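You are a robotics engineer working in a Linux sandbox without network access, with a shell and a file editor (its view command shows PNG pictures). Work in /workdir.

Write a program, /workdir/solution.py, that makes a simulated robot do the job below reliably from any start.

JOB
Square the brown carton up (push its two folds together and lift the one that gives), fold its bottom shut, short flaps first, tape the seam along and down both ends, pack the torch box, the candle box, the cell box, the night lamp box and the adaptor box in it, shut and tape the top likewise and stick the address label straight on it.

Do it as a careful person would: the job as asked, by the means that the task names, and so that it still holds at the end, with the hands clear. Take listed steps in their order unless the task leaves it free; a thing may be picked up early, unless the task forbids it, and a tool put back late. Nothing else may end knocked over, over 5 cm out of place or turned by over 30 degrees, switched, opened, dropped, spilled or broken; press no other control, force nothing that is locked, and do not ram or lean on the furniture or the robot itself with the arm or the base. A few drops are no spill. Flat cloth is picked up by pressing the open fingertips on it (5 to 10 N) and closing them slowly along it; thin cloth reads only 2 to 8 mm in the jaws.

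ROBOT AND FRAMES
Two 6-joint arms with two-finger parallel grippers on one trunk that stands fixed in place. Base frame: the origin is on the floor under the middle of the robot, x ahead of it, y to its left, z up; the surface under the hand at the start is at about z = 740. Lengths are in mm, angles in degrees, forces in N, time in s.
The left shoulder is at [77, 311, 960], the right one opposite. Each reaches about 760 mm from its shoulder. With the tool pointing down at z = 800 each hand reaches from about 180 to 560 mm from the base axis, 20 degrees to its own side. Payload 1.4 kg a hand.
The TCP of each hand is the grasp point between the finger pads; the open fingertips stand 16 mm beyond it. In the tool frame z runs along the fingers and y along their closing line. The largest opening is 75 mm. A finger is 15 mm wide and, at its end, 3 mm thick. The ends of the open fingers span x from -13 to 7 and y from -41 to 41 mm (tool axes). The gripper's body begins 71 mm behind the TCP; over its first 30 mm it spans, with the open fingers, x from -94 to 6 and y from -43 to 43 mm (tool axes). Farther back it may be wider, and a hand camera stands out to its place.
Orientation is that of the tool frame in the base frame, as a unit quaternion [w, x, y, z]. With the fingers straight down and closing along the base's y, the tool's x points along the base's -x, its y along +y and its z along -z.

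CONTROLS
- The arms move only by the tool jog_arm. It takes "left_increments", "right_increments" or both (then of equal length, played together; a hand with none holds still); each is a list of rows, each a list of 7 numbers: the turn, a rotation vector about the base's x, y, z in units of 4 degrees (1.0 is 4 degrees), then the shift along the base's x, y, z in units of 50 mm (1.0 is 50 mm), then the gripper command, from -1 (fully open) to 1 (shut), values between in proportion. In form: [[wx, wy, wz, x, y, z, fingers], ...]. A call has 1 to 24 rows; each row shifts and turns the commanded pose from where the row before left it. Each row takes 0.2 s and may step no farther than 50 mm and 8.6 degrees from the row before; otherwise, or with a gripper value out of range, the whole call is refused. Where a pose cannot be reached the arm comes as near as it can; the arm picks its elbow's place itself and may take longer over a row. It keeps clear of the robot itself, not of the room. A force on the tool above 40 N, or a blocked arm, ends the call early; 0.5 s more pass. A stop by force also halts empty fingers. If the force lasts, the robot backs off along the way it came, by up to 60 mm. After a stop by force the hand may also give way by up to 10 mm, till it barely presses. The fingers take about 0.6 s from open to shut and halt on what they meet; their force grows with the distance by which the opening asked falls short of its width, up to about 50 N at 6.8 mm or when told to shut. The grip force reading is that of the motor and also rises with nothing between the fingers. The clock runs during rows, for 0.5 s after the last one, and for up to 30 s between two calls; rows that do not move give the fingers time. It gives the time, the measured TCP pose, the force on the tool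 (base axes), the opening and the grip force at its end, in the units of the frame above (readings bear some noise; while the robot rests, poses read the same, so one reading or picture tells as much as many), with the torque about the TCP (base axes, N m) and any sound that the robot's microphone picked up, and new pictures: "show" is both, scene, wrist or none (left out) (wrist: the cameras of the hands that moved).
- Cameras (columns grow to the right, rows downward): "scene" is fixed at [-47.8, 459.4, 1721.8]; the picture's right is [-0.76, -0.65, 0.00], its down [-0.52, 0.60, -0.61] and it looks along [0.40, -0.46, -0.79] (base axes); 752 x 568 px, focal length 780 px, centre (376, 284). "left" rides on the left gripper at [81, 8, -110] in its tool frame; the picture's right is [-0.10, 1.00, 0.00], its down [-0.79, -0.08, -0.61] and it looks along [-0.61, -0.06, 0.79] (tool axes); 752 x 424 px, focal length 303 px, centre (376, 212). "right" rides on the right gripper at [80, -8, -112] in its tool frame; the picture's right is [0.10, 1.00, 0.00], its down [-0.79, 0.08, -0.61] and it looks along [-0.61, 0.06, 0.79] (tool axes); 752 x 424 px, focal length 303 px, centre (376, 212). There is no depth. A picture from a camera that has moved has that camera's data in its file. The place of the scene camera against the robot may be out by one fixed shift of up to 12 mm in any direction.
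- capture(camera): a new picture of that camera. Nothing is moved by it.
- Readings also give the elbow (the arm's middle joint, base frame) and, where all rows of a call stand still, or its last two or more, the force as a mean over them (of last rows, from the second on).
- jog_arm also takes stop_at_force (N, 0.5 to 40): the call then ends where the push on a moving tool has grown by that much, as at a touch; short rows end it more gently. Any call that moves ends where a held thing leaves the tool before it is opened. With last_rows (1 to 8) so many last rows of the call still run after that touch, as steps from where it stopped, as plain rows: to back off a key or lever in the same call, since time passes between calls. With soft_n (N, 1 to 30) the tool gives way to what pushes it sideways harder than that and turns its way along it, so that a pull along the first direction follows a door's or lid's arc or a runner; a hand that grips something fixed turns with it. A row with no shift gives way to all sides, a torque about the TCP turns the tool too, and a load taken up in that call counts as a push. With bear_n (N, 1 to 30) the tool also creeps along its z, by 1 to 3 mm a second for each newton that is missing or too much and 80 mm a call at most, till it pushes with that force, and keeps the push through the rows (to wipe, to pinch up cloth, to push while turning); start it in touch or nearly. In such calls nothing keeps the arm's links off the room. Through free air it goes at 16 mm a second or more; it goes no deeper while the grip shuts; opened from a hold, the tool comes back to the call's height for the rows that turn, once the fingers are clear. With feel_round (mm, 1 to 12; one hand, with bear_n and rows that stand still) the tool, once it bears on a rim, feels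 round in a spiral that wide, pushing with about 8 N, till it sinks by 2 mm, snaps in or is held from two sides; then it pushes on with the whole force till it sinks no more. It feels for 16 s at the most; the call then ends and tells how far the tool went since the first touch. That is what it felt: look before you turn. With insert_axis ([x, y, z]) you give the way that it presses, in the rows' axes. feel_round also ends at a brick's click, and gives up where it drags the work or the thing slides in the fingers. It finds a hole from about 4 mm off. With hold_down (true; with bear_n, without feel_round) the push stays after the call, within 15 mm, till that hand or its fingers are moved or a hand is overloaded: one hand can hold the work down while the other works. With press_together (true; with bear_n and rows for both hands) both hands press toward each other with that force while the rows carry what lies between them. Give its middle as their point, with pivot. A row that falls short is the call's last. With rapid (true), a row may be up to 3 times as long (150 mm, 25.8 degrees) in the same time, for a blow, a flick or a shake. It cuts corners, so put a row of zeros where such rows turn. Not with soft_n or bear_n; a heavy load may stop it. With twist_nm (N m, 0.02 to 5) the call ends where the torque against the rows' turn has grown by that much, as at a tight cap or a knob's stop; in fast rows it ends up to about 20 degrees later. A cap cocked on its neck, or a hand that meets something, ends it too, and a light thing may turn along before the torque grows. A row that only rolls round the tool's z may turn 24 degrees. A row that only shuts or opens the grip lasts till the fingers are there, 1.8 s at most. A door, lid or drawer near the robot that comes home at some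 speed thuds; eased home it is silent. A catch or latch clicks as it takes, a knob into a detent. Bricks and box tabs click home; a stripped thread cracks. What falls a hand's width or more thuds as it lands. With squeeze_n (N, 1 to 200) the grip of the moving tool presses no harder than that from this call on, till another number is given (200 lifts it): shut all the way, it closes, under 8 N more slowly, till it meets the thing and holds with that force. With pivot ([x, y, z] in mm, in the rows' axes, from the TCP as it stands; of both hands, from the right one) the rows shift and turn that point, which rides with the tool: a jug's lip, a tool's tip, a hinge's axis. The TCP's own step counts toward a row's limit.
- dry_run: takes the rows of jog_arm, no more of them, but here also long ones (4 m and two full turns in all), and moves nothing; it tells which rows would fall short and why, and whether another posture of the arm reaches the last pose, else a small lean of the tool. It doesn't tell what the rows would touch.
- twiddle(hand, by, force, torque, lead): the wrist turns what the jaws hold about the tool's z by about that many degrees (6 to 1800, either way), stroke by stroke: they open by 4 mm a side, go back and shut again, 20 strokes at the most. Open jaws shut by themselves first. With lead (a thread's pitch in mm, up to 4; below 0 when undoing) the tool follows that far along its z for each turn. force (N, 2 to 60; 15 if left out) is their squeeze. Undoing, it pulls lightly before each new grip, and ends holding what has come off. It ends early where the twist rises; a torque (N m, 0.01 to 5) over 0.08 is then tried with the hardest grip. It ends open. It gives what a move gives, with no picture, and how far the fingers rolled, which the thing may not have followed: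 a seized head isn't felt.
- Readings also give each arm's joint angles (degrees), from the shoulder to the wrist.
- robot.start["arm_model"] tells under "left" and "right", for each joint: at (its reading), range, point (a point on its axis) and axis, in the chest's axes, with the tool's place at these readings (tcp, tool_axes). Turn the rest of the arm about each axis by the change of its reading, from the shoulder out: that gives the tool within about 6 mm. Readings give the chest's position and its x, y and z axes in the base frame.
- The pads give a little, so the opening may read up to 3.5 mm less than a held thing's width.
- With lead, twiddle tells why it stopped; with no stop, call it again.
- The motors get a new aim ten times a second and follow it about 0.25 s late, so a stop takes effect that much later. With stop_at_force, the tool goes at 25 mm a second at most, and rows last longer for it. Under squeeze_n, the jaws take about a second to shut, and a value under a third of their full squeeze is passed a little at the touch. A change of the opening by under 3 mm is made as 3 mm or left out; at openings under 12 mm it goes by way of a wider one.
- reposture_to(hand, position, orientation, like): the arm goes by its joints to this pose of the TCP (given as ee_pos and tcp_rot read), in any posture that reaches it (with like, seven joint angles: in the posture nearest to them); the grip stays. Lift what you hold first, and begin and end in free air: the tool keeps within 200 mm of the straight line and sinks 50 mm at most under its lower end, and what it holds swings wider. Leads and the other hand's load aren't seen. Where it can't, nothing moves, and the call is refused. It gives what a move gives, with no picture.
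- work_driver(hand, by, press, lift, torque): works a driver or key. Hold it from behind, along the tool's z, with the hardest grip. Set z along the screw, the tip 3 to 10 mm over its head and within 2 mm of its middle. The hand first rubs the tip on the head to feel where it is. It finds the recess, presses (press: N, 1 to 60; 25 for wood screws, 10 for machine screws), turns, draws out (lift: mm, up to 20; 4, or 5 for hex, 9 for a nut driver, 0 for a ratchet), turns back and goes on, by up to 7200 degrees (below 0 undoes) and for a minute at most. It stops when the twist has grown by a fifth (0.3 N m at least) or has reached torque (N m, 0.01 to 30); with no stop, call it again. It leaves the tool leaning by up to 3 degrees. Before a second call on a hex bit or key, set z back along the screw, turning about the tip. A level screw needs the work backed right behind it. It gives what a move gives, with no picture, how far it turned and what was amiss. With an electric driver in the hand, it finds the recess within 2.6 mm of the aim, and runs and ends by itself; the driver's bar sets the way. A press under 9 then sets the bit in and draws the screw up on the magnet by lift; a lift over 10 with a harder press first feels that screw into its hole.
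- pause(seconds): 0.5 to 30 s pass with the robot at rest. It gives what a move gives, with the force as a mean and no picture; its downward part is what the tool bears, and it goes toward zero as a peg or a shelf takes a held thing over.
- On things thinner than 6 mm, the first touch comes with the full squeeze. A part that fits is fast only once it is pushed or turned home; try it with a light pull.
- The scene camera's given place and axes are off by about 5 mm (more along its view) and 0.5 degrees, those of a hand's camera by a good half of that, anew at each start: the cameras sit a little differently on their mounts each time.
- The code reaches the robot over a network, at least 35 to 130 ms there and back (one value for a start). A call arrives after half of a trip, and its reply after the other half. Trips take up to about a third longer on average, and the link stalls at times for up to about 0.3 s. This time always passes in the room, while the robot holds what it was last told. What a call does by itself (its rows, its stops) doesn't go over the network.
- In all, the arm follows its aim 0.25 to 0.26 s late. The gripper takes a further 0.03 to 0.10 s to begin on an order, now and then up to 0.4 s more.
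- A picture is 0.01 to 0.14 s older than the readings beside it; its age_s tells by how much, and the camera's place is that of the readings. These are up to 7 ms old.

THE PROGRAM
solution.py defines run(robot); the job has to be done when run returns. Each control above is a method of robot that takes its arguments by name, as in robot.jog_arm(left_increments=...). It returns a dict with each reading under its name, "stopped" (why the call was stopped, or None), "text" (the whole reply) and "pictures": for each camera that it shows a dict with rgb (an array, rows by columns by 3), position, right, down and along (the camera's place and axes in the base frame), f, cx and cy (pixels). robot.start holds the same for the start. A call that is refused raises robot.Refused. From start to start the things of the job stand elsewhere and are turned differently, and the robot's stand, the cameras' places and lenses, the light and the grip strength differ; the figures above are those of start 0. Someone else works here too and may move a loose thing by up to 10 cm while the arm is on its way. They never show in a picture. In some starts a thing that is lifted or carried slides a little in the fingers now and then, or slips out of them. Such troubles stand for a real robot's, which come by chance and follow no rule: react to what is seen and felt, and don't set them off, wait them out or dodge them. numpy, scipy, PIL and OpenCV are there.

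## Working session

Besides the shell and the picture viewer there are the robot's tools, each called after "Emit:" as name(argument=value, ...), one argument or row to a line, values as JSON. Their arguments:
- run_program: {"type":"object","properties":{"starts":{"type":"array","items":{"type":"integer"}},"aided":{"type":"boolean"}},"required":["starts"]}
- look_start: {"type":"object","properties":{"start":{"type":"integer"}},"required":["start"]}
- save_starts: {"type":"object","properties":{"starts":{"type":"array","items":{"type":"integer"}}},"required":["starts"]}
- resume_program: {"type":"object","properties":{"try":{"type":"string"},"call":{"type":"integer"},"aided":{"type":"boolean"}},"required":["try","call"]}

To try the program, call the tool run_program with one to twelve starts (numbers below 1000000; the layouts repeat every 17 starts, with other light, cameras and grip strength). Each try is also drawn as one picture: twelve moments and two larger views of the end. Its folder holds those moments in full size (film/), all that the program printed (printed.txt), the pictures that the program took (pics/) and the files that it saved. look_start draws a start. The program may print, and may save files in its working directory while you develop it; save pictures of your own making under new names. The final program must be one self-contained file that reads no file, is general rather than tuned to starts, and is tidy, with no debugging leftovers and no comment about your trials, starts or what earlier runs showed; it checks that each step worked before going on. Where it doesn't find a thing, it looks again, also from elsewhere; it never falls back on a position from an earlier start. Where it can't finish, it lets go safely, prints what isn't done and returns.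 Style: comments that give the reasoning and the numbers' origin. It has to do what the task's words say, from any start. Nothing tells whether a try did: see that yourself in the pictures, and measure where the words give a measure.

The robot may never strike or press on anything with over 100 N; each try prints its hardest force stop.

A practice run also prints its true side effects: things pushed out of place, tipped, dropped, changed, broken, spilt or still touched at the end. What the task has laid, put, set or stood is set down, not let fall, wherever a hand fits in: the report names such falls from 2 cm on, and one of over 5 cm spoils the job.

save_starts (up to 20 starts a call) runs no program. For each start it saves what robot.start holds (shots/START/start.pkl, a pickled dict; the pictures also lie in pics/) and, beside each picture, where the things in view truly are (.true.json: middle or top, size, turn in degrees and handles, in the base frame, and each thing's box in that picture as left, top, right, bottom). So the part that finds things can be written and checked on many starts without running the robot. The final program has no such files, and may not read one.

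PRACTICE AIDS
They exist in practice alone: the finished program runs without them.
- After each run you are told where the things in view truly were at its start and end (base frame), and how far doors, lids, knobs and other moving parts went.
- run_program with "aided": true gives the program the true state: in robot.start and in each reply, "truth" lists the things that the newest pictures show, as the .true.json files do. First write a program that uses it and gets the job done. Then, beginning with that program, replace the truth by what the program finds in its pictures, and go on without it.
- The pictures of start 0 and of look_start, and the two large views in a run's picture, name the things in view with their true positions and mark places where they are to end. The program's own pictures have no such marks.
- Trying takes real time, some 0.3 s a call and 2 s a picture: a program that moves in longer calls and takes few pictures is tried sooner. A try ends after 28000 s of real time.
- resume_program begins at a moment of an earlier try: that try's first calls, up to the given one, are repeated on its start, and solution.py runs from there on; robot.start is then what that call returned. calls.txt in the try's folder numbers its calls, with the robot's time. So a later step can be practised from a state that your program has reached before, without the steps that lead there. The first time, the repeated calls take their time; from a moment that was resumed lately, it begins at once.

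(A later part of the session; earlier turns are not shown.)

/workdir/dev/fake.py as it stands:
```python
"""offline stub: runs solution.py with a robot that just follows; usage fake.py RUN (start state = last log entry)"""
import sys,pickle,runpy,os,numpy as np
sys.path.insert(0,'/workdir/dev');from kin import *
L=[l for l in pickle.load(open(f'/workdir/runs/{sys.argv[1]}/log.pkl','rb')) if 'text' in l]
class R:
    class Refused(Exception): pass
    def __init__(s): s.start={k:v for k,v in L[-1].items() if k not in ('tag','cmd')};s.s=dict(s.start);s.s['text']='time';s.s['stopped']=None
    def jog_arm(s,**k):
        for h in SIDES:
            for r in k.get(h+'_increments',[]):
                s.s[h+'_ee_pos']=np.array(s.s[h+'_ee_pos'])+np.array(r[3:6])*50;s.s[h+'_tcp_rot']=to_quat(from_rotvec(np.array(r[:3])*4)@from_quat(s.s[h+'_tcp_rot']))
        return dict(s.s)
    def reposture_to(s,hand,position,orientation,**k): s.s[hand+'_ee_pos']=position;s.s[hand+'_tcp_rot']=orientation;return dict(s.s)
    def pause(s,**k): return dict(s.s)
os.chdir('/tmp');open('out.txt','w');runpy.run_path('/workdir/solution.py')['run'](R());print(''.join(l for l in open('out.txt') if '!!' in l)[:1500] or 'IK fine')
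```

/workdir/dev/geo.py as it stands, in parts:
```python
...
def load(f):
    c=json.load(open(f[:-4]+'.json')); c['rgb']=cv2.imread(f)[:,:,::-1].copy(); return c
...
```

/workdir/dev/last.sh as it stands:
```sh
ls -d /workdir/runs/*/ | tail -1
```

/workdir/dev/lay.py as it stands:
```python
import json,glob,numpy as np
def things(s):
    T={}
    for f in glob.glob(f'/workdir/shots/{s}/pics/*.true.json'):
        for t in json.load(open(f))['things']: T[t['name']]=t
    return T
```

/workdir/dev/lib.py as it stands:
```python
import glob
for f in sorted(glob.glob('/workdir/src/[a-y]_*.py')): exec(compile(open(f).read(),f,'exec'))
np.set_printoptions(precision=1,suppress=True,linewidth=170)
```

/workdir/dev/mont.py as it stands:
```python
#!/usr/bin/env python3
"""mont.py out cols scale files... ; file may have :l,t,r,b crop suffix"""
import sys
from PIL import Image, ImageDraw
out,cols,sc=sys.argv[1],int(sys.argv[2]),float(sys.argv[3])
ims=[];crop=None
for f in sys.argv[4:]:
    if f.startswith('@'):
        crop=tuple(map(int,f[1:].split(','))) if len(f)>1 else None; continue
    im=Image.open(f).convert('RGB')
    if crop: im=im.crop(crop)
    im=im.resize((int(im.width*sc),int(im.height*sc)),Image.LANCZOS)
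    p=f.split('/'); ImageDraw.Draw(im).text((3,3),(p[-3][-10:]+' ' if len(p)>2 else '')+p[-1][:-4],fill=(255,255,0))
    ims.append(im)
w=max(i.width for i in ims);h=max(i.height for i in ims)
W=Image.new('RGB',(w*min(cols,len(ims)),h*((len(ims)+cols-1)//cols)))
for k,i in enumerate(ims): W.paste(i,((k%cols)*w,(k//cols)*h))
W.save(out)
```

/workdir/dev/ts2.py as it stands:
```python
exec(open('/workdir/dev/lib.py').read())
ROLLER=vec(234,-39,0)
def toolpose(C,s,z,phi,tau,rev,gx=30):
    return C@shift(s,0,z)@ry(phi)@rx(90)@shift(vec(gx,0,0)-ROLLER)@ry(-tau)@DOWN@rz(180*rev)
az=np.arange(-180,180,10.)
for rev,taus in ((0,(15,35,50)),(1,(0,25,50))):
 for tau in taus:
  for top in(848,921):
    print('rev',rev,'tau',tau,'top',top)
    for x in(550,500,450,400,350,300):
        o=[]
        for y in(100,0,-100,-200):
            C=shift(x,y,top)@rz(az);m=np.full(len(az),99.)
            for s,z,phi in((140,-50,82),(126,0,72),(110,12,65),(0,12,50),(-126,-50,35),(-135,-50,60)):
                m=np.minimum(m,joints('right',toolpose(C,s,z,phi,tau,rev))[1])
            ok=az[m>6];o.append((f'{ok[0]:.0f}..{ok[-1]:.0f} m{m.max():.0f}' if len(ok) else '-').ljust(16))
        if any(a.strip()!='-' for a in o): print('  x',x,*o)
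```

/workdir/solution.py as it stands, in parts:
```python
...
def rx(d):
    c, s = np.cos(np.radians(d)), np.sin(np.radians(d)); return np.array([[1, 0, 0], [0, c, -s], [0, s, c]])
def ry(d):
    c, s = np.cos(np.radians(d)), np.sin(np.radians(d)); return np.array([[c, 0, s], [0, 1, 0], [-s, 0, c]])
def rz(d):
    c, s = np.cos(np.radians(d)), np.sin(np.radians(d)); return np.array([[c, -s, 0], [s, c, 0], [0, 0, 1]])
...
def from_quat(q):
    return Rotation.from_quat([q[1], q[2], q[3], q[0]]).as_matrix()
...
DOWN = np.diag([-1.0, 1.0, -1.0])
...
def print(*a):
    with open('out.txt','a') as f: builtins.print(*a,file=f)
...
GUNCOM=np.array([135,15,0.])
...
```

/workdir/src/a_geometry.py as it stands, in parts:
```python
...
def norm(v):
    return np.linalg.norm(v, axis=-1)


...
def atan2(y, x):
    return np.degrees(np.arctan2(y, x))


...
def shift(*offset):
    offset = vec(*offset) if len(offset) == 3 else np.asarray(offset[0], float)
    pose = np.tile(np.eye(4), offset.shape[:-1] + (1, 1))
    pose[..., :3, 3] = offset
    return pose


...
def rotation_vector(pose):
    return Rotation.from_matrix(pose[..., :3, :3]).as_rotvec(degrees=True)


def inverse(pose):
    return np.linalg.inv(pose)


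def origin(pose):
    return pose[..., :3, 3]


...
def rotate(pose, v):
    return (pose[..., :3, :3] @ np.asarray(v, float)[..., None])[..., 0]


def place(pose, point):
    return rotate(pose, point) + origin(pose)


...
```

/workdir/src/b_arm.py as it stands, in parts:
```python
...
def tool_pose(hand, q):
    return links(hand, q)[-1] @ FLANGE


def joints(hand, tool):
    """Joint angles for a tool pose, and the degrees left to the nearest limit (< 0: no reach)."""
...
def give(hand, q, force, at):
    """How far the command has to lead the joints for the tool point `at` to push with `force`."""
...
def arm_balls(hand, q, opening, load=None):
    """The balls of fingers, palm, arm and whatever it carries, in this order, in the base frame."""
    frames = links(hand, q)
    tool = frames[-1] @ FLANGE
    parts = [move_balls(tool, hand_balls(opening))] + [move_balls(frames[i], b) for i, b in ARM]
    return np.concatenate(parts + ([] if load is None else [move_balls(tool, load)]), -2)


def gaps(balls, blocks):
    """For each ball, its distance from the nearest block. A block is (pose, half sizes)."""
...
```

```bash
cd /workdir
cat > src/c_motion.py <<'E'
# ---------------------------------------------------------------------------------------------
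# Moving. The joints are soft, so the command leads them: by their give under the force that is
# wanted, by their friction, and by whatever lag the last reading still showed.
# ---------------------------------------------------------------------------------------------

FRICTION = vec(0.15, 0.5, 0.35, 0.25, 0.25, 0.25)   # degrees by which a moving joint trails
ROW_TIME, ROW_SHIFT, ROW_TURN, ROWS = 0.2, 48.0, 8.3, 24
NO_PUSH = (vec(0, 0, 0), vec(0, 0, 0))


class Trouble(Exception):
    """A step has not worked."""


class Arm:
    """What is known about one arm."""

    def __init__(self, hand):
        self.hand = hand
        self.offset = np.zeros(6)       # true joint angles less their readings
        self.reading = self.command = None
        self.opening = self.width = FULL_OPENING
        self.force = np.zeros(3)
        self.lag = np.zeros(6)
        self.sense = np.zeros(6)        # the way in which each joint last moved
        self.push = NO_PUSH             # (force in base axes, point in the tool frame)
        self.weight = NO_PUSH           # likewise, to bear what is carried
        self.load = None                # balls that fill what is carried, in the tool frame

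    @property
    def q(self):
        return joints(self.hand, self.reading)[0] + self.offset

    @property
    def pose(self):
        return tool_pose(self.hand, self.q)

    def lead(self, q, push):
        return give(self.hand, q, *push) + give(self.hand, q, *self.weight) - self.offset

    def commands(self, path, push):
        """The joint commands that take the arm through the joint angles of `path`."""
        out, before = [joints(self.hand, self.command)[0]], self.q
        for q in path:
            self.sense = np.where(np.abs(q - before) > 0.15, np.sign(q - before), self.sense)
            out.append(np.clip(q + self.lead(q, push) + self.lag + FRICTION * self.sense,
                               JOINT_LOW + [0, 0, 2, 0, 0, 0], JOINT_HIGH))
            before = q
        self.push = push
        return np.array(out)

    def lag_now(self):
        return (joints(self.hand, self.command)[0] - self.q - self.lead(self.q, self.push)
                - FRICTION * self.sense)


class Motion:
    """Both arms, moved along paths of joint angles."""

    def __init__(self, robot):
        self.robot = robot
        self.arm = {hand: Arm(hand) for hand in HANDS}
        self.read(robot.start)
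        for arm in self.arm.values():
            arm.command, arm.opening = arm.reading, arm.width

    def read(self, reply):
        self.reply = reply
        for hand, arm in self.arm.items():
            arm.reading = shift(reply[hand + "_ee_pos"])
            arm.reading[:3, :3] = Rotation.from_quat(np.roll(reply[hand + "_tcp_rot"], -1)).as_matrix()
            arm.width, arm.force = reply[hand + "_width"], vec(*reply[hand + "_contact_force"])

    def send(self, poses, **options):
        """Command these poses, one a row. False if the robot ended early."""
        rows = {}
        for hand, way in poses.items():
            arm, way = self.arm[hand], np.concatenate([[self.arm[hand].command], way])
            turns = rotation_vector(way[1:] @ inverse(way[:-1])) / 4
            fingers = np.full((len(turns), 1), np.clip(1 - 2 * arm.opening / FULL_OPENING, -1, 1))
            rows[hand] = np.hstack([turns, np.diff(origin(way), axis=0) / 50, fingers]).tolist()
            arm.command = way[-1]
        for first in range(0, len(turns), ROWS):
            part = {hand + "_increments": r[first:first + ROWS] for hand, r in rows.items()}
            self.read(self.robot.jog_arm(**part, **options))
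            if self.reply["stopped"] or "out of reach" in self.reply["text"]:
                log("ENDED", self.reply["stopped"], [l for l in self.reply["text"].split("\n") if "reach" in l])
                for hand in poses:
                    self.anchor(hand)
                return False
        return True

    def anchor(self, hand):
        """After a call has ended early the command is unknown; this sets it to the reading."""
        arm, reply = self.arm[hand], self.reply
        arm.command, arm.lag, arm.push = arm.reading, np.zeros(6), NO_PUSH
        try:
            self.read(self.robot.reposture_to(
                hand=hand, position=list(reply[hand + "_ee_pos"]),
                orientation=list(reply[hand + "_tcp_rot"]), like=list(reply[hand + "_joint angles"])))
        except self.robot.Refused:
            arm.command = tool_pose(hand, arm.q - arm.offset + give(hand, arm.q, -arm.force, (0, 0, 0)))

    def follow(self, paths, pushes=None, speed=80.0, learn=0.0):
        """Take the arms through equally long paths of joint angles, ending with the given pushes.

        `learn` is the share of the remaining error that later commands make up for."""
        knots = {h: self.arm[h].commands(path, (pushes or {}).get(h, NO_PUSH))
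                 for h, path in paths.items()}
        count = len(next(iter(knots.values())))

        def poses_at(times):
            return {h: tool_pose(h, vec(*[np.interp(times, range(count), j) for j in k.T]))
                    for h, k in knots.items()}

        fine = np.linspace(0, count - 1, 24 * count)
        step = min(ROW_SHIFT, speed * ROW_TIME)
        turn = min(ROW_TURN, step / 3)      # a degree swings the wrist by about 3 mm
        lengths = np.max([np.maximum(norm(np.diff(origin(p), axis=0)) / step,
                                     norm(rotation_vector(p[1:] @ inverse(p[:-1]))) / turn)
                          for p in poses_at(fine).values()], 0)
        along = np.r_[0, np.cumsum(lengths + 1e-9)]
        # Fast moves begin and end with shorter rows, so that the soft wrist does not swing.
        ramp = [0.3, 0.65] if speed > 100 and along[-1] > 1 else []
        sizes = np.cumsum(ramp + [1] * int(np.ceil(along[-1] - 2 * sum(ramp))) + ramp[::-1])
        done = self.send(poses_at(np.interp(sizes / sizes[-1] * along[-1], along, fine)))
        for hand in paths if done else ():
            arm = self.arm[hand]
            arm.lag = arm.lag + learn * (arm.lag_now() - arm.lag)
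        return done

    def move(self, poses, pushes=None, speed=80.0, learn=0.0):
        """The same for one tool pose, or a list of them, for each hand."""
        paths = {h: joints(h, np.reshape(p, (-1, 4, 4)))[0] for h, p in poses.items()}
        return self.follow(paths, pushes, speed, learn)

    def settle(self, poses, within=1.5, speed=80.0):
        """Go to poses in free air and correct until the fingertips are there."""
        for _ in range(4):
            self.move(poses, speed=speed, learn=0.9)
            if all(norm(origin(self.arm[h].pose) - origin(p)) < within for h, p in poses.items()):
                break

    def relax(self, *hands):
        """Forget the lag that was learnt under a load."""
        for hand in hands:
            self.arm[hand].lag = np.zeros(6)

    def fingers(self, hand, opening, squeeze=200):
        """Open or shut one hand at rest; gives the width that it then reads."""
        arm = self.arm[hand]
        arm.opening = opening
        self.send({hand: [arm.command] * 3}, squeeze_n=squeeze)
        return arm.width

    def wait(self, seconds):
        self.read(self.robot.pause(seconds=seconds))


E
cat > dev/dbg.py <<'E'
import pickle, builtins
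np.set_printoptions(precision=1, suppress=True, linewidth=200)
def log(*a):
    with open('out.txt','a') as f: builtins.print(*[round(float(x),1) if isinstance(x,(float,np.floating)) else x for x in a],file=f)
def truth(rep): return {t['name']:t for t in rep.get('truth',[])}
def brief(rep, pat='carton'):
    T=truth(rep); o=[]
    for n,t in sorted(T.items()):
        if not any(p in n for p in pat.split('|')) or 'leaflet' in n or 'inside' in n: continue
        if 'now' in t: o.append('' if abs(t['now'])<.5 or 'back wall' in n else ''.join(w[0] for w in n.split()[2:])+f"={t['now']:.1f}")
        else: o.append(f"{n}:{[int(v) for v in t['centre']]} yaw {t.get('yaw')} tilt {t.get('tilt')}")
    log('   T',' '.join(filter(None,o))); return T
OFF5={'left':np.array([0.36,-0.79,1.17,-1.57,1.11,0.12]),'right':np.array([-0.09,1.81,-2.14,1.5,0.31,0.03])}
class Spy:
    """counts calls, logs unusual reply lines"""
    def __init__(s,r): s.r=r;s.n=0;s.start=r.start;s.Refused=r.Refused
    def __getattr__(s,name):
        def f(**k):
            rep=getattr(s.r,name)(**k);s.n+=1
            if name!='capture':
                pickle.dump([{k:v for k,v in rep.items() if k!='pictures'}],open('log.pkl','wb')) if 'left_ee_pos' in rep else 0
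                for l in rep['text'].split('\n'):
                    if l and not l.startswith(('left_','right_','chest','time','left joints allow','right joints allow','truth','stops so')): log('  >>',s.n,l[:200])
            return rep
        return f
E
cat > dev/mk2.sh <<'E'
#!/bin/bash
cd /workdir; (cat src/[a-y]_*.py dev/dbg.py; cd dev; cat "$@") > solution.py
E
chmod +x dev/mk2.sh
sed -i 's/    def pause(s,\*\*k): return dict(s.s)/    def pause(s,**k): return dict(s.s)\n    def capture(s,**k): return dict(s.s)/' dev/fake.py
cat > dev/t0.py <<'E'
ROLLER=vec(234,-39,0);GUNCOM=vec(135,15,0)
class X(Motion):
    def __init__(s,robot):
        super().__init__(Spy(robot))
        for h in HANDS:
            s.arm[h].offset=OFF5[h]
            if robot.start[h+'_finger_force']>3: s.arm[h].opening=0
    def move(s,poses,*a,**k):
        for h,p in poses.items():
            q,m=joints(h,np.reshape(p,(-1,4,4)))
            if m.min()<1: log('!! IK',s.robot.n,h,q[m.argmin()],m.min())
        return super().move(poses,*a,**k)
    def go(s,speed=200,**p): s.move(p,speed=speed)
    def shot(s,*cams,pat='carton'):
        for c in cams: r=s.robot.capture(camera=c)
        return brief(r,pat)
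    def servo(s,steps,learn=1,v=False):
        for st in steps:
            s.move({h:v[0] for h,v in st.items()},{h:v[1:] for h,v in st.items()},learn=learn)
            if v: log(s.robot.n,*[f'{h[0]} e{place(s.arm[h].pose,at)-place(P,at)} F{s.arm[h].force}' for h,(P,F,at) in st.items()])
def tip(P,at=(0,0,16)): return P@shift(-vec(*at))
GRASP=shift(30,0,-2)@ry(-35)@DOWN@rz(180)
def gunat(C,s,z,phi,b=0): return C@shift(s,b,z)@ry(phi)@rx(90)@shift(-ROLLER)@GRASP
def gstep(x,C,s,z,phi,F=(0,0),gain=1):
    x.move({'right':gunat(C,s,z,phi)},{'right':(rotate(C,(F[0],0,F[1])),place(inverse(GRASP),ROLLER))},learn=gain,speed=60)
    a=x.arm['right'];G=inverse(C)@a.pose@inverse(GRASP)
    log(x.robot.n,(round(s),round(z),phi),'roller',place(G,ROLLER),'phi %.0f'%atan2(-G[2,0],G[0,0]),'ax',np.degrees(G[[0,2],2]),'F',rotate(inverse(C),a.force),a.width)
def lhold(C,s,z,F=0,yaw=-45):
    return tip(C@shift(s,0,z)@rz(yaw)@ry(-35)@DOWN,(7,0,16)),vec(0,0,-F),vec(7,0,16)
E
cat > dev/e19.py <<'E'
def run(robot):
    x = X(robot);x.anchor('left');x.anchor('right');L,R=x.arm['left'],x.arm['right']
    G=lambda C,z:C@shift(0,77,z)@ry(-30)@DOWN
    C=shift(386,4,917)@rz(83);x.go(right=G(C,100));x.go(left=shift(400,300,1020)@ry(-40)@DOWN)
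    C=shift(420,-50,917)@rz(-25);x.go(right=G(C,100));x.settle({'right':G(C,75)});x.go(40,right=G(C,60));x.fingers('right',40);x.go(right=G(C,115));T=x.shot('scene')
    if T and abs(T['brown carton']['yaw']-155)<10: C=shift(T['brown carton']['centre'])@rz(T['brown carton']['yaw']+180)@shift(0,-77,51)
    at=vec(-3,0,16)
    def arc(s,t,F,r=55,out=6.5):
        n=vec(0,-s*cos(t),-sin(t))
        return tip(C@shift(vec(0,s*(75-r*sin(t)),r*cos(t))-out*n)@rx(-28*s)@ry(-15)@DOWN,at),rotate(C,n)*F,at
    def fold(ts,*a): x.servo([dict(right=arc(-1,t,*a),left=arc(1,t,*a)) for t in ts])
    R.opening=0;x.go(right=arc(-1,0,0,110,40)[0]);x.go(left=arc(1,0,0,110,40)[0])
    fold((0,),0,64,30);fold((0,),0,64);fold((10,25,40),5,64);fold((55,70,80,88),5,58);x.shot('scene');x.wait(8)
    x.relax(*HANDS);fold((70,45),0);fold((30,),0,90,40);x.relax(*HANDS);x.shot('scene')
    x.go(right=shift(0,-60,20)@R.pose)
    H=shift(346,-372,769)@rz(2);g=shift(45,0,-2)@DOWN;up=lambda z:shift(0,0,z);R.opening=L.opening=75
    x.go(right=up(170)@H@g);x.go(right=up(60)@H@g);x.settle({'right':H@g});log(x.fingers('right',0))
    R.weight=(vec(0,0,4),place(inverse(g),GUNCOM))
    H2=shift(380,-260,769)@rz(-80)
    x.go(right=up(40)@H@g);x.go(right=up(40)@H2@g);x.settle({'right':up(15)@H2@g});x.shot('scene',pat='gun');x.go(40,right=H2@g);R.weight=NO_PUSH;x.relax('right');x.go(40,right=H2@g);x.fingers('right',75);x.go(right=up(70)@H2@g)
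    x.shot('scene','right',pat='gun');log('calls',x.robot.n)
E
dev/mk2.sh t0.py e19.py; python dev/fake.py 023_start5; sed -n 64,72p runs/023_start5/calls.txt; python - <<'E'
exec(open('/workdir/dev/lib.py').read());exec(open('/workdir/dev/dbg.py').read());exec(open('/workdir/dev/t0.py').read())
for p in ((380,-260),(330,-400),(380,-450)):
  for tau in (0,20,35):
    print(p,tau,[(y,round(float(joints('right',shift(*p,769)@rz(y)@shift(30,0,-2)@ry(-tau)@DOWN@rz(180))[1]))) for y in (-120,-100,-80,-60,40,60,80,100)])
E
```

```text
!! IK 4 right [ 43.9  56.9  13.8  97.6 117.8  66. ] -17.9
!! IK 5 right [ 43.9  59.2  13.8  95.3 117.8  66. ] -11.2
!! IK 6 right [ 43.9  59.2  13.8  95.3 117.8  66. ] -11.2
!! IK 7 right [ 43.9  59.2  13.8  95.3 117.8  66. ] -11.2
!! IK 8 right [ 43.9  59.2  13.8  95.3 117.8  66. ] -11.2
!! IK 9 right [ 43.9  60.6  13.8  93.9 117.8  66. ] -7.6
!! IK 11 right [ 43.9  55.6  13.8  98.9 117.8  66. ] -22.0
!! IK 14 left [20.4 54.8 13.8 96.9 61.8  2.8] -12.1
!! IK 28 left [26.6 50.6 24.  87.7 63.5  9.5] 0.3

64 133.1 s jog_arm
65 134.9 s jog_arm
66 135.8 s jog_arm
67 137.4 s jog_arm
68 138.4 s jog_arm
69 141.9 s jog_arm
70 143.7 s jog_arm
71 145.7 s jog_arm
72 146.6 s jog_arm
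(380, -260) 0 [(-120, 46), (-100, 45), (-80, 28), (-60, 7), (40, -28), (60, -7), (80, 13), (100, 33)]
(380, -260) 20 [(-120, 40), (-100, 49), (-80, 38), (-60, 16), (40, -23), (60, 0), (80, 23), (100, 44)]
(380, -260) 35 [(-120, 25), (-100, 38), (-80, 46), (-60, 22), (40, -22), (60, 4), (80, 29), (100, 50)]
(330, -400) 0 [(-120, 35), (-100, 20), (-80, 0), (-60, -20), (40, 1), (60, 21), (80, 36), (100, 37)]
(330, -400) 20 [(-120, 42), (-100, 32), (-80, 10), (-60, -14), (40, 10), (60, 32), (80, 42), (100, 47)]
(330, -400) 35 [(-120, 48), (-100, 36), (-80, 16), (-60, -11), (40, 17), (60, 36), (80, 48), (100, 35)]
(380, -450) 0 [(-120, 35), (-100, 15), (-80, -5), (-60, -26), (40, 5), (60, 25), (80, 45), (100, 53)]
(380, -450) 20 [(-120, 45), (-100, 24), (-80, 2), (-60, -21), (40, 13), (60, 35), (80, 45), (100, 36)]
(380, -450) 35 [(-120, 44), (-100, 30), (-80, 5), (-60, -21), (40, 18), (60, 42), (80, 35), (100, 21)]
```

```bash
cd /workdir && python - <<'E'
s=open('dev/e19.py').read()
a=s.index("    C=shift(386");b=s.index("    if T and")
s=s[:a]+"""    x.go(right=shift(380,-230,1040)@ry(-35)@DOWN);L.opening=40
    C=shift(391,-21,917)@rz(13)@shift(0,-77,0);x.go(left=G(C,115));x.go(left=G(C,62));log(x.fingers('left',0));x.go(left=G(C,90))
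    C=shift(410,-45,917)@rz(-25);x.go(left=G(C,90));x.settle({'left':G(C,75)});x.go(40,left=G(C,60));x.fingers('left',40);x.go(left=G(C,115));T=x.shot('scene')
"""+s[b:]
s=s.replace("@rx(-28*s)@ry(-15)@DOWN","@rx(-28*s)@ry(-22-7*s)@DOWN").replace("H2=shift(380,-260,769)@rz(-80)","H2=shift(370,-250,769)@rz(-72)")
open('dev/e19.py','w').write(s)
E
dev/mk2.sh t0.py e19.py; python dev/fake.py 023_start5
```

```text
IK fine
```

Emit:
resume_program(
  try="023_start5",
  call=72,
  aided=true,
)

```text
start 5: the program ran to its end; ended at 214 s after 53 calls; force stops 0; side effects: none; picture: runs/024_start5/film.png
truly, at the start (base frame, mm): brown carton middle [410.0, 35.0, 742.0], turned -90.0 degrees; torch box middle [402.0, 399.0, 759.0], turned -8.0 degrees; brown carton inside top [365.0, 35.0, 818.0], turned -90.0 degrees; candle box middle [284.0, 288.0, 755.0], turned 93.0 degrees; cell box middle [648.0, 256.0, 752.0], turned -21.0 degrees; night lamp box middle [490.0, 240.0, 760.0], turned -4.0 degrees; adaptor box middle [606.0, 55.0, 760.0], turned -100.0 degrees; address label middle [630.0, -210.0, 815.0], turned -90.0 degrees; brown carton back bottom flap middle [321.0, -115.0, 751.0], turned to 0.0 degrees (shut 90.0, open 0.0); brown carton front bottom flap middle [321.0, 35.0, 742.0], turned to 0.0 degrees (shut 90.0, open 0.0); brown carton left bottom flap middle [325.0, 70.0, 748.0], turned to 0.0 degrees (shut 90.0, open 0.0); brown carton back wall middle [410.0, -115.0, 751.0], turned to 178.0 degrees (shut 90.0, open 0.0); brown carton left wall middle [410.0, 70.0, 748.0], turned to 2.0 degrees (shut 90.0, open 0.0); brown carton back top flap middle [499.0, -115.0, 751.0], turned to 0.0 degrees (shut 90.0, open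 0.0); brown carton front top flap middle [499.0, 35.0, 742.0], turned to 0.0 degrees (shut 90.0, open 0.0); brown carton left top flap middle [495.0, 70.0, 748.0], turned to 0.0 degrees (shut 90.0, open 0.0)
truly, at the end (base frame, mm): brown carton middle [415.0, -16.0, 866.0], turned 159.0 degrees; torch box middle [402.0, 399.0, 759.0], turned -8.0 degrees; candle box middle [284.0, 288.0, 755.0], turned 93.0 degrees; cell box middle [648.0, 256.0, 752.0], turned -21.0 degrees; night lamp box middle [490.0, 240.0, 760.0], turned -4.0 degrees; adaptor box middle [606.0, 55.0, 760.0], turned -100.0 degrees; address label middle [630.0, -210.0, 815.0], turned -90.0 degrees; brown carton front bottom flap middle [415.0, -15.0, 955.0], turned to -1.5 degrees (shut 90.0, open 0.0); red tape gun middle [415.0, -342.0, 769.0], turned -72.0 degrees; brown carton back wall middle [354.0, -157.0, 866.0], turned to 92.6 degrees (shut 90.0, open 0.0); brown carton back top flap middle [354.0, -156.0, 778.0], turned to 1.0 degrees (shut 90.0, open 0.0); brown carton left bottom flap middle [454.0, -111.0, 916.0], turned to 86.5 degrees (shut 90.0, open 0.0); brown carton right bottom flap middle [315.0, -62.0, 910.0], turned to 94.5 degrees (shut 90.0, open 0.0); brown carton back bottom flap middle [362.0, -136.0, 948.0], turned to 35.2 degrees (shut 90.0, open 0.0); brown carton left wall middle [489.0, -126.0, 866.0], turned to 87.4 degrees (shut 90.0, open 0.0); brown carton left top flap middle [489.0, -126.0, 782.0], turned to -0.0 degrees (shut 90.0, open 0.0)
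truly, parts that move: brown carton back bottom flap turns from 90 (shut) to 0 (open) degrees: 0 at the start, 0 to 56.3 on the way, 35.2 at the end; brown carton front bottom flap turns from 90 (shut) to 0 (open) degrees: 0 at the start, -2.9 to 11.3 on the way, -1.5 at the end; brown carton left bottom flap turns from 90 (shut) to 0 (open) degrees: 0 at the start, 0 to 145 on the way, 86.5 at the end; brown carton back wall turns from 90 (shut) to 0 (open) degrees: 178 at the start, 91.6 to 178 on the way, 92.6 at the end; brown carton left wall turns from 90 (shut) to 0 (open) degrees: 2 at the start, 2 to 88.4 on the way, 87.4 at the end; brown carton back top flap turns from 90 (shut) to 0 (open) degrees: 0 at the start, 0 to 9.7 on the way, 1 at the end; brown carton front top flap turns from 90 (shut) to 0 (open) degrees: 0 at the start, -2.7 to 3.8 on the way, 0.5 at the end; brown carton left top flap turns from 90 (shut) to 0 (open) degrees: 0 at the start, 0 to 0 on the way, -0 at the end
```

```bash
cd /workdir && R=$(dev/last.sh); cut -c1-200 $R/out.txt; tail -1 $R/calls.txt | cut -c1-100; python dev/mont.py /tmp/m.png 2 0.7 $(ls $R/pics/*scene.png | tail -2)
```

```text
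2.6
   T brown carton:[445, 22, 866] yaw 155.0 tilt 90 bbf=1.4 fbf=-0.6 lbf=86.5 lw=87.4 rbf=94.6 rw=87.4
   T brown carton:[412, -25, 866] yaw 155.0 tilt 87 bbf=35.7 fbf=-2.0 ftf=0.5 lbf=86.5 lw=87.5 rbf=94.5 rw=87.5
   T brown carton:[415, -16, 866] yaw 159.0 tilt 90 bbf=35.2 fbf=-1.5 ftf=0.5 lbf=86.5 lw=87.4 rbf=94.5 rw=87.4
21.8
   T 
   T red tape gun:[415, -342, 769] yaw -72.0 tilt 0
calls 53
125 214.1 s capture
```

View /tmp/m.png

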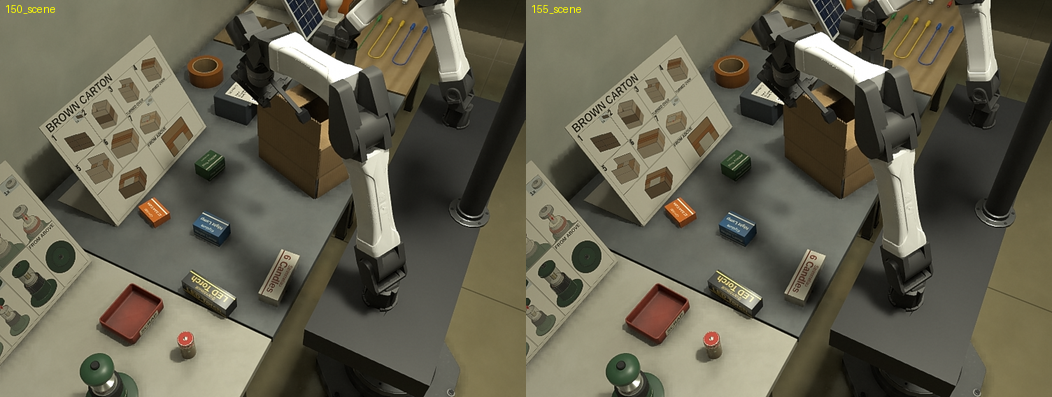

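```bash
cd /workdir && grep -n capture runs/024_start5/calls.txt | head -3; python - <<'E'
s=open('dev/e19.py').read()
a=s.index("    G=lambda");b=s.index("    at=vec")
s=s[:a]+"    C=shift(445,22,866)@rz(-25)@shift(0,-77,51)\n"+s[b:]
s=s.replace("rotate(C,n)*F,at","rotate(C,n+min(.7,cos(t))*(t>0)*vec(0,s*sin(t),-cos(t)))*F,at")
s=s.replace("for t in ts])","for t in ts],v=a[0]>0)")
s=s.replace("fold((10,25,40),5,64);","fold((0,),3,64);fold((8,18),5,64);x.shot('scene');fold((30,42),5,64);x.shot('scene');").replace("fold((55,70,80,88),5,58)","fold((55,70,80,88),5,60)")
s=s.replace("x.shot('scene','right',pat='gun');","x.go(right=up(130)@H2@g);H2=shift(373,-256,769)@rz(-72);x.go(right=up(130)@H2@GRASP);x.go(right=up(60)@H2@GRASP);x.settle({'right':H2@GRASP});log(x.fingers('right',0));x.shot('right','scene',pat='gun|carton');")
open('dev/e20.py','w').write(s)
E
dev/mk2.sh t0.py e20.py; python dev/fake.py 023_start5
```

```text
87:87 164.8 s capture
99:99 177.6 s capture
104:104 189.5 s capture
IK fine
```

Emit:
resume_program(
  try="024_start5",
  call=86,
  aided=true,
)

```text
start 5: the program ran to its end; ended at 239 s after 56 calls; force stops 0; side effects: none; picture: runs/025_start5/film.png
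truly, at the start (base frame, mm): brown carton middle [410.0, 35.0, 742.0], turned -90.0 degrees; torch box middle [402.0, 399.0, 759.0], turned -8.0 degrees; brown carton inside top [365.0, 35.0, 818.0], turned -90.0 degrees; candle box middle [284.0, 288.0, 755.0], turned 93.0 degrees; cell box middle [648.0, 256.0, 752.0], turned -21.0 degrees; night lamp box middle [490.0, 240.0, 760.0], turned -4.0 degrees; adaptor box middle [606.0, 55.0, 760.0], turned -100.0 degrees; address label middle [630.0, -210.0, 815.0], turned -90.0 degrees; brown carton back bottom flap middle [321.0, -115.0, 751.0], turned to 0.0 degrees (shut 90.0, open 0.0); brown carton front bottom flap middle [321.0, 35.0, 742.0], turned to 0.0 degrees (shut 90.0, open 0.0); brown carton left bottom flap middle [325.0, 70.0, 748.0], turned to 0.0 degrees (shut 90.0, open 0.0); brown carton back wall middle [410.0, -115.0, 751.0], turned to 178.0 degrees (shut 90.0, open 0.0); brown carton left wall middle [410.0, 70.0, 748.0], turned to 2.0 degrees (shut 90.0, open 0.0); brown carton back top flap middle [499.0, -115.0, 751.0], turned to 0.0 degrees (shut 90.0, open 0.0); brown carton front top flap middle [499.0, 35.0, 742.0], turned to 0.0 degrees (shut 90.0, open 0.0); brown carton left top flap middle [495.0, 70.0, 748.0], turned to 0.0 degrees (shut 90.0, open 0.0)
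truly, at the end (base frame, mm): brown carton middle [462.0, 71.0, 866.0], turned 162.0 degrees; torch box middle [402.0, 399.0, 759.0], turned -8.0 degrees; brown carton inside top [438.0, -3.0, 911.0], turned 162.0 degrees; candle box middle [284.0, 288.0, 755.0], turned 93.0 degrees; cell box middle [648.0, 256.0, 752.0], turned -21.0 degrees; night lamp box middle [490.0, 240.0, 760.0], turned -4.0 degrees; adaptor box middle [606.0, 55.0, 760.0], turned -100.0 degrees; address label middle [630.0, -210.0, 815.0], turned -90.0 degrees; brown carton front bottom flap middle [457.0, 55.0, 952.0], turned to 25.1 degrees (shut 90.0, open 0.0); red tape gun middle [398.0, -353.0, 769.0], turned -48.0 degrees; brown carton back bottom flap middle [418.0, -50.0, 945.0], turned to 42.1 degrees (shut 90.0, open 0.0); brown carton right bottom flap middle [365.0, 19.0, 910.0], turned to 94.4 degrees (shut 90.0, open 0.0); brown carton left bottom flap middle [507.0, -23.0, 915.0], turned to 87.6 degrees (shut 90.0, open 0.0); brown carton right wall middle [329.0, 32.0, 866.0], turned to 87.9 degrees (shut 90.0, open 0.0); brown carton back wall middle [410.0, -74.0, 866.0], turned to 92.1 degrees (shut 90.0, open 0.0); brown carton left wall middle [543.0, -36.0, 866.0], turned to 87.9 degrees (shut 90.0, open 0.0)
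truly, parts that move: brown carton back bottom flap turns from 90 (shut) to 0 (open) degrees: 0 at the start, 0 to 75.6 on the way, 42.1 at the end; brown carton front bottom flap turns from 90 (shut) to 0 (open) degrees: 0 at the start, -2.9 to 66.5 on the way, 25.1 at the end; brown carton left bottom flap turns from 90 (shut) to 0 (open) degrees: 0 at the start, 0 to 89.1 on the way, 87.6 at the end; brown carton back wall turns from 90 (shut) to 0 (open) degrees: 178 at the start, 91.5 to 178 on the way, 92.1 at the end; brown carton left wall turns from 90 (shut) to 0 (open) degrees: 2 at the start, 2 to 88.5 on the way, 87.9 at the end; brown carton back top flap turns from 90 (shut) to 0 (open) degrees: 0 at the start, -11.1 to 1.3 on the way, -9 at the end; brown carton front top flap turns from 90 (shut) to 0 (open) degrees: 0 at the start, -2 to 1.3 on the way, -0.2 at the end; brown carton left top flap turns from 90 (shut) to 0 (open) degrees: 0 at the start, 0 to 0 on the way, 0 at the end
```

```bash
cd /workdir && R=$(dev/last.sh); cut -c1-200 $R/out.txt; tail -1 $R/calls.txt | cut -c1-100; python dev/mont.py /tmp/m.png 2 0.7 $(ls $R/pics/*.png | tail -2)
```

```text
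7 r e[-0.7  2.5 -1.4] F[-3.9 -4.4 -1.6] l e[-2.  -1.8 -0.2] F[ 3.1  3.7 -0.4]
8 r e[-3.6 -2.8 -6.1] F[-2.3 -4.6  0.7] l e[-3.1  2.1 -3.9] F[-0.7  6.1  2.5]
9 r e[-6.  -8.  -5.5] F[-4.4 -6.9  1. ] l e[-0.7  7.  -3.7] F[4.4 4.4 4.6]
   T brown carton:[438, 14, 866] yaw 156.0 tilt 90 bbf=15.2 btf=0.8 fbf=19.1 lbf=86.6 lw=88.1 rbf=94.6 rw=88.1
11 r e[-5.6 -7.2 -6.3] F[-5.9 -7.4  2.1] l e[-1.2  6.6 -5.7] F[1.6 4.9 2.5]
12 r e[-6.2 -7.3 -7. ] F[-3.6 -5.8  2.7] l e[-1.6  5.2 -9.8] F[1.4 5.4 3.3]
   T brown carton:[439, 14, 866] yaw 156.0 tilt 90 bbf=42.1 fbf=46.8 ftf=1.0 lbf=88.0 lw=88.5 rbf=94.6 rw=88.5
14 r e[-5.4 -5.2 -4.8] F[-1.7 -4.5  3.7] l e[-0.8  5.1 -4.9] F[5.7 2.1 3.4]
15 r e[3.5 6.3 4.4] F[-0.9 -3.   5.1] l e[ 4.7 -1.1  6.4] F[0.7 4.7 5.8]
16 r e[4.4 5.3 5.5] F[-1.1 -1.9  4.2] l e[ 4.  -2.2 12.9] F[1.6 4.4 8.3]
17 r e[ 6.5  7.9 13.9] F[-3.  -2.6  7.3] l e[ 3.5 -8.6 23.2] F[-1.6  6.8 12.9]
   T brown carton:[440, 0, 866] yaw 155.0 tilt 90 bbf=48.5 fbf=61.1 ftf=-2.0 lbf=89.0 lw=87.4 rbf=94.6 rw=87.4
   T brown carton:[432, 9, 866] yaw 157.0 tilt 90 bbf=26.1 fbf=24.2 lbf=87.7 lw=87.8 rbf=94.5 rw=87.8
21.8
   T 
  >> 46 the right forearm leant on something, up to 8 N
  >> 47 the right forearm leant on something, up to 31 N
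  >> 47 hardest press of base, trunk or arm so far: 31 N
  >> 47 stopped in row 4 (right hand): the arm was blocked (forearm on something outside); the commanded pose is now the measured one
ENDED stopped in row 4 (right hand): the arm was blocked (forearm on something outside); the commanded pose is now the measured one []
  >> 48 the right forearm leant on something, up to 5 N
  >> 48 hardest press of base, trunk or arm so far: 31 N
  >> 49 the right forearm leant on something, up to 19 N
  >> 49 hardest press of base, trunk or arm so far: 31 N
  >> 49 stopped in row 6 (right hand): the arm was blocked (forearm on something outside); the commanded pose is now the measured one
ENDED stopped in row 6 (right hand): the arm was blocked (forearm on something outside); the commanded pose is now the measured one []
  >> 50 the right forearm leant on something, up to 4 N
  >> 50 hardest press of base, trunk or arm so far: 31 N
  >> 51 the right forearm leant on something, up to 18 N
  >> 51 hardest press of base, trunk or arm so far: 31 N
  >> 51 stopped in row 7 (right hand): the arm was blocked (forearm on something outside); the commanded pose is now the measured one
ENDED stopped in row 7 (right hand): the arm was blocked (forearm on something outside); the commanded pose is now the measured one []
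  >> 52 the right forearm leant on something, up to 4 N
  >> 52 hardest press of base, trunk or arm so far: 31 N
  >> 53 the right forearm leant on something, up to 6 N
  >> 53 hardest press of base, trunk or arm so far: 31 N
  >> 54 hardest press of base, trunk or arm so far: 31 N
0.0
   T brown carton:[462, 71, 866] yaw 162.0 tilt 90 bbf=42.1 fbf=25.1 lbf=87.6 lw=87.9 rbf=94.4 rw=87.9 red tape gun:[398, -353, 769] yaw -48.0 tilt 0
calls 56
142 238.7 s capture
```

View /tmp/m.png

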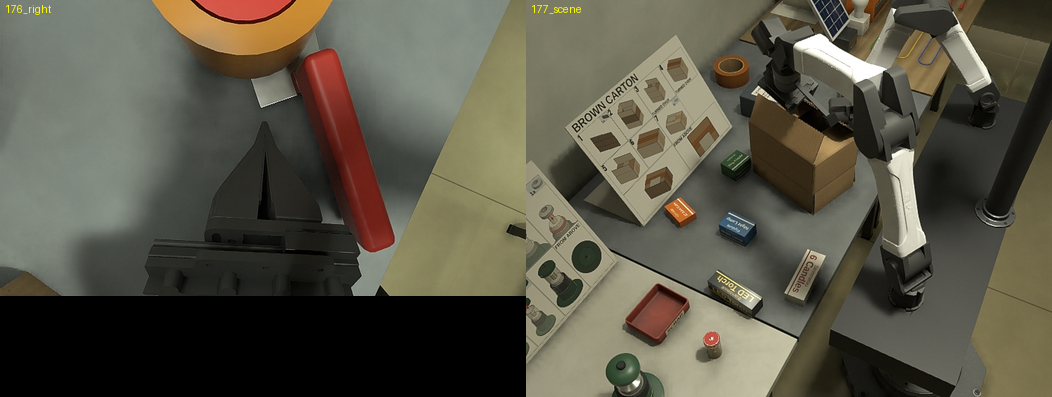

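```bash
cd /workdir
python - <<'E'
exec(open('/workdir/dev/lib.py').read())
import pickle,itertools
D=pickle.load(open('/workdir/runs/022_start5/dry.pkl','rb'))
T=np.array([np.block([[R,p[:,None]],[np.zeros((1,3)),np.ones((1,1))]]) for p,R,t in D]);bad=np.array(["body" in t for p,R,t in D])
B=arm_balls('right',joints('right',T)[0],75);B[:,86,3]=17
B=np.delete(B,[87,88,89,90],1)
res=[]
for hx,top,th,br in itertools.product(range(110,200,10),range(860,930,10),(20,50,200),(30,45,60)):
    g=gaps(B,[(shift(0,0,top-th/2),(hx,450,th/2)),(shift(60,-300,930),(br,br,60)),(shift(0,0,1200),(35,35,400))]).min(-1)
    res.append((((g<0)&~bad).sum()+2*((g>0)&bad).sum(),((g>0)&bad).sum(),hx,top,th,br,round(float(g[bad].max()))))
print(bad.sum(),*sorted(res)[:8],sep='\n')
E
cd dev; python - <<'E'
from lay import *
for s in (5,8):
  for n,t in things(s).items():
    if 'brown carton' not in n or 'leaflet' in n: print(s,n,t.get('centre'),t.get('size'),t.get('yaw'))
E
```

```text
93
(np.int64(25), np.int64(3), 170, 860, 200, 60, 18)
(np.int64(27), np.int64(4), 170, 860, 20, 60, 18)
(np.int64(27), np.int64(4), 170, 860, 50, 60, 18)
(np.int64(28), np.int64(7), 170, 860, 200, 45, 21)
(np.int64(28), np.int64(8), 160, 860, 20, 60, 23)
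(np.int64(28), np.int64(8), 160, 860, 50, 60, 18)
(np.int64(28), np.int64(8), 160, 860, 200, 60, 18)
(np.int64(30), np.int64(8), 170, 860, 20, 45, 21)
5 torch box [402.0, 399.0, 759.0] [125.0, 38.0, 38.0] -8.0
5 candle box [284.0, 288.0, 755.0] [130.0, 46.0, 30.0] 93.0
5 cell box [648.0, 256.0, 752.0] [68.0, 48.0, 24.0] -21.0
5 night lamp box [490.0, 240.0, 760.0] [75.0, 50.0, 40.0] -4.0
5 adaptor box [606.0, 55.0, 760.0] [66.0, 50.0, 40.0] -100.0
5 address label [630.0, -210.0, 815.0] [76.0, 114.0, 0.0] -90.0
8 torch box [354.0, 309.0, 759.0] [125.0, 38.0, 38.0] 134.0
8 candle box [325.0, 206.0, 755.0] [130.0, 46.0, 30.0] -2.0
8 cell box [480.0, 302.0, 752.0] [68.0, 48.0, 24.0] -168.0
8 night lamp box [574.0, 205.0, 760.0] [75.0, 50.0, 40.0] -175.0
8 adaptor box [624.0, 298.0, 760.0] [66.0, 50.0, 40.0] -56.0
8 address label [601.0, -161.0, 815.0] [76.0, 114.0, 0.0] -85.0
8 red tape gun [420.0, -335.0, 769.0] [307.0, 125.0, 58.0] -11.0
8 leaking battery [375.0, 530.0, 771.0] [33.0, 33.0, 61.0] -90.0
8 lantern hood [455.0, 680.0, 874.0] [59.0, 59.0, 32.0] -90.0
8 lantern globe [455.0, 680.0, 834.0] [51.0, 51.0, 62.0] -90.0
8 reflector [455.0, 680.0, 820.0] [41.0, 41.0, 13.0] -90.0
8 lamp unit [455.0, 680.0, 821.0] [51.0, 51.0, 59.0] -90.0
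```

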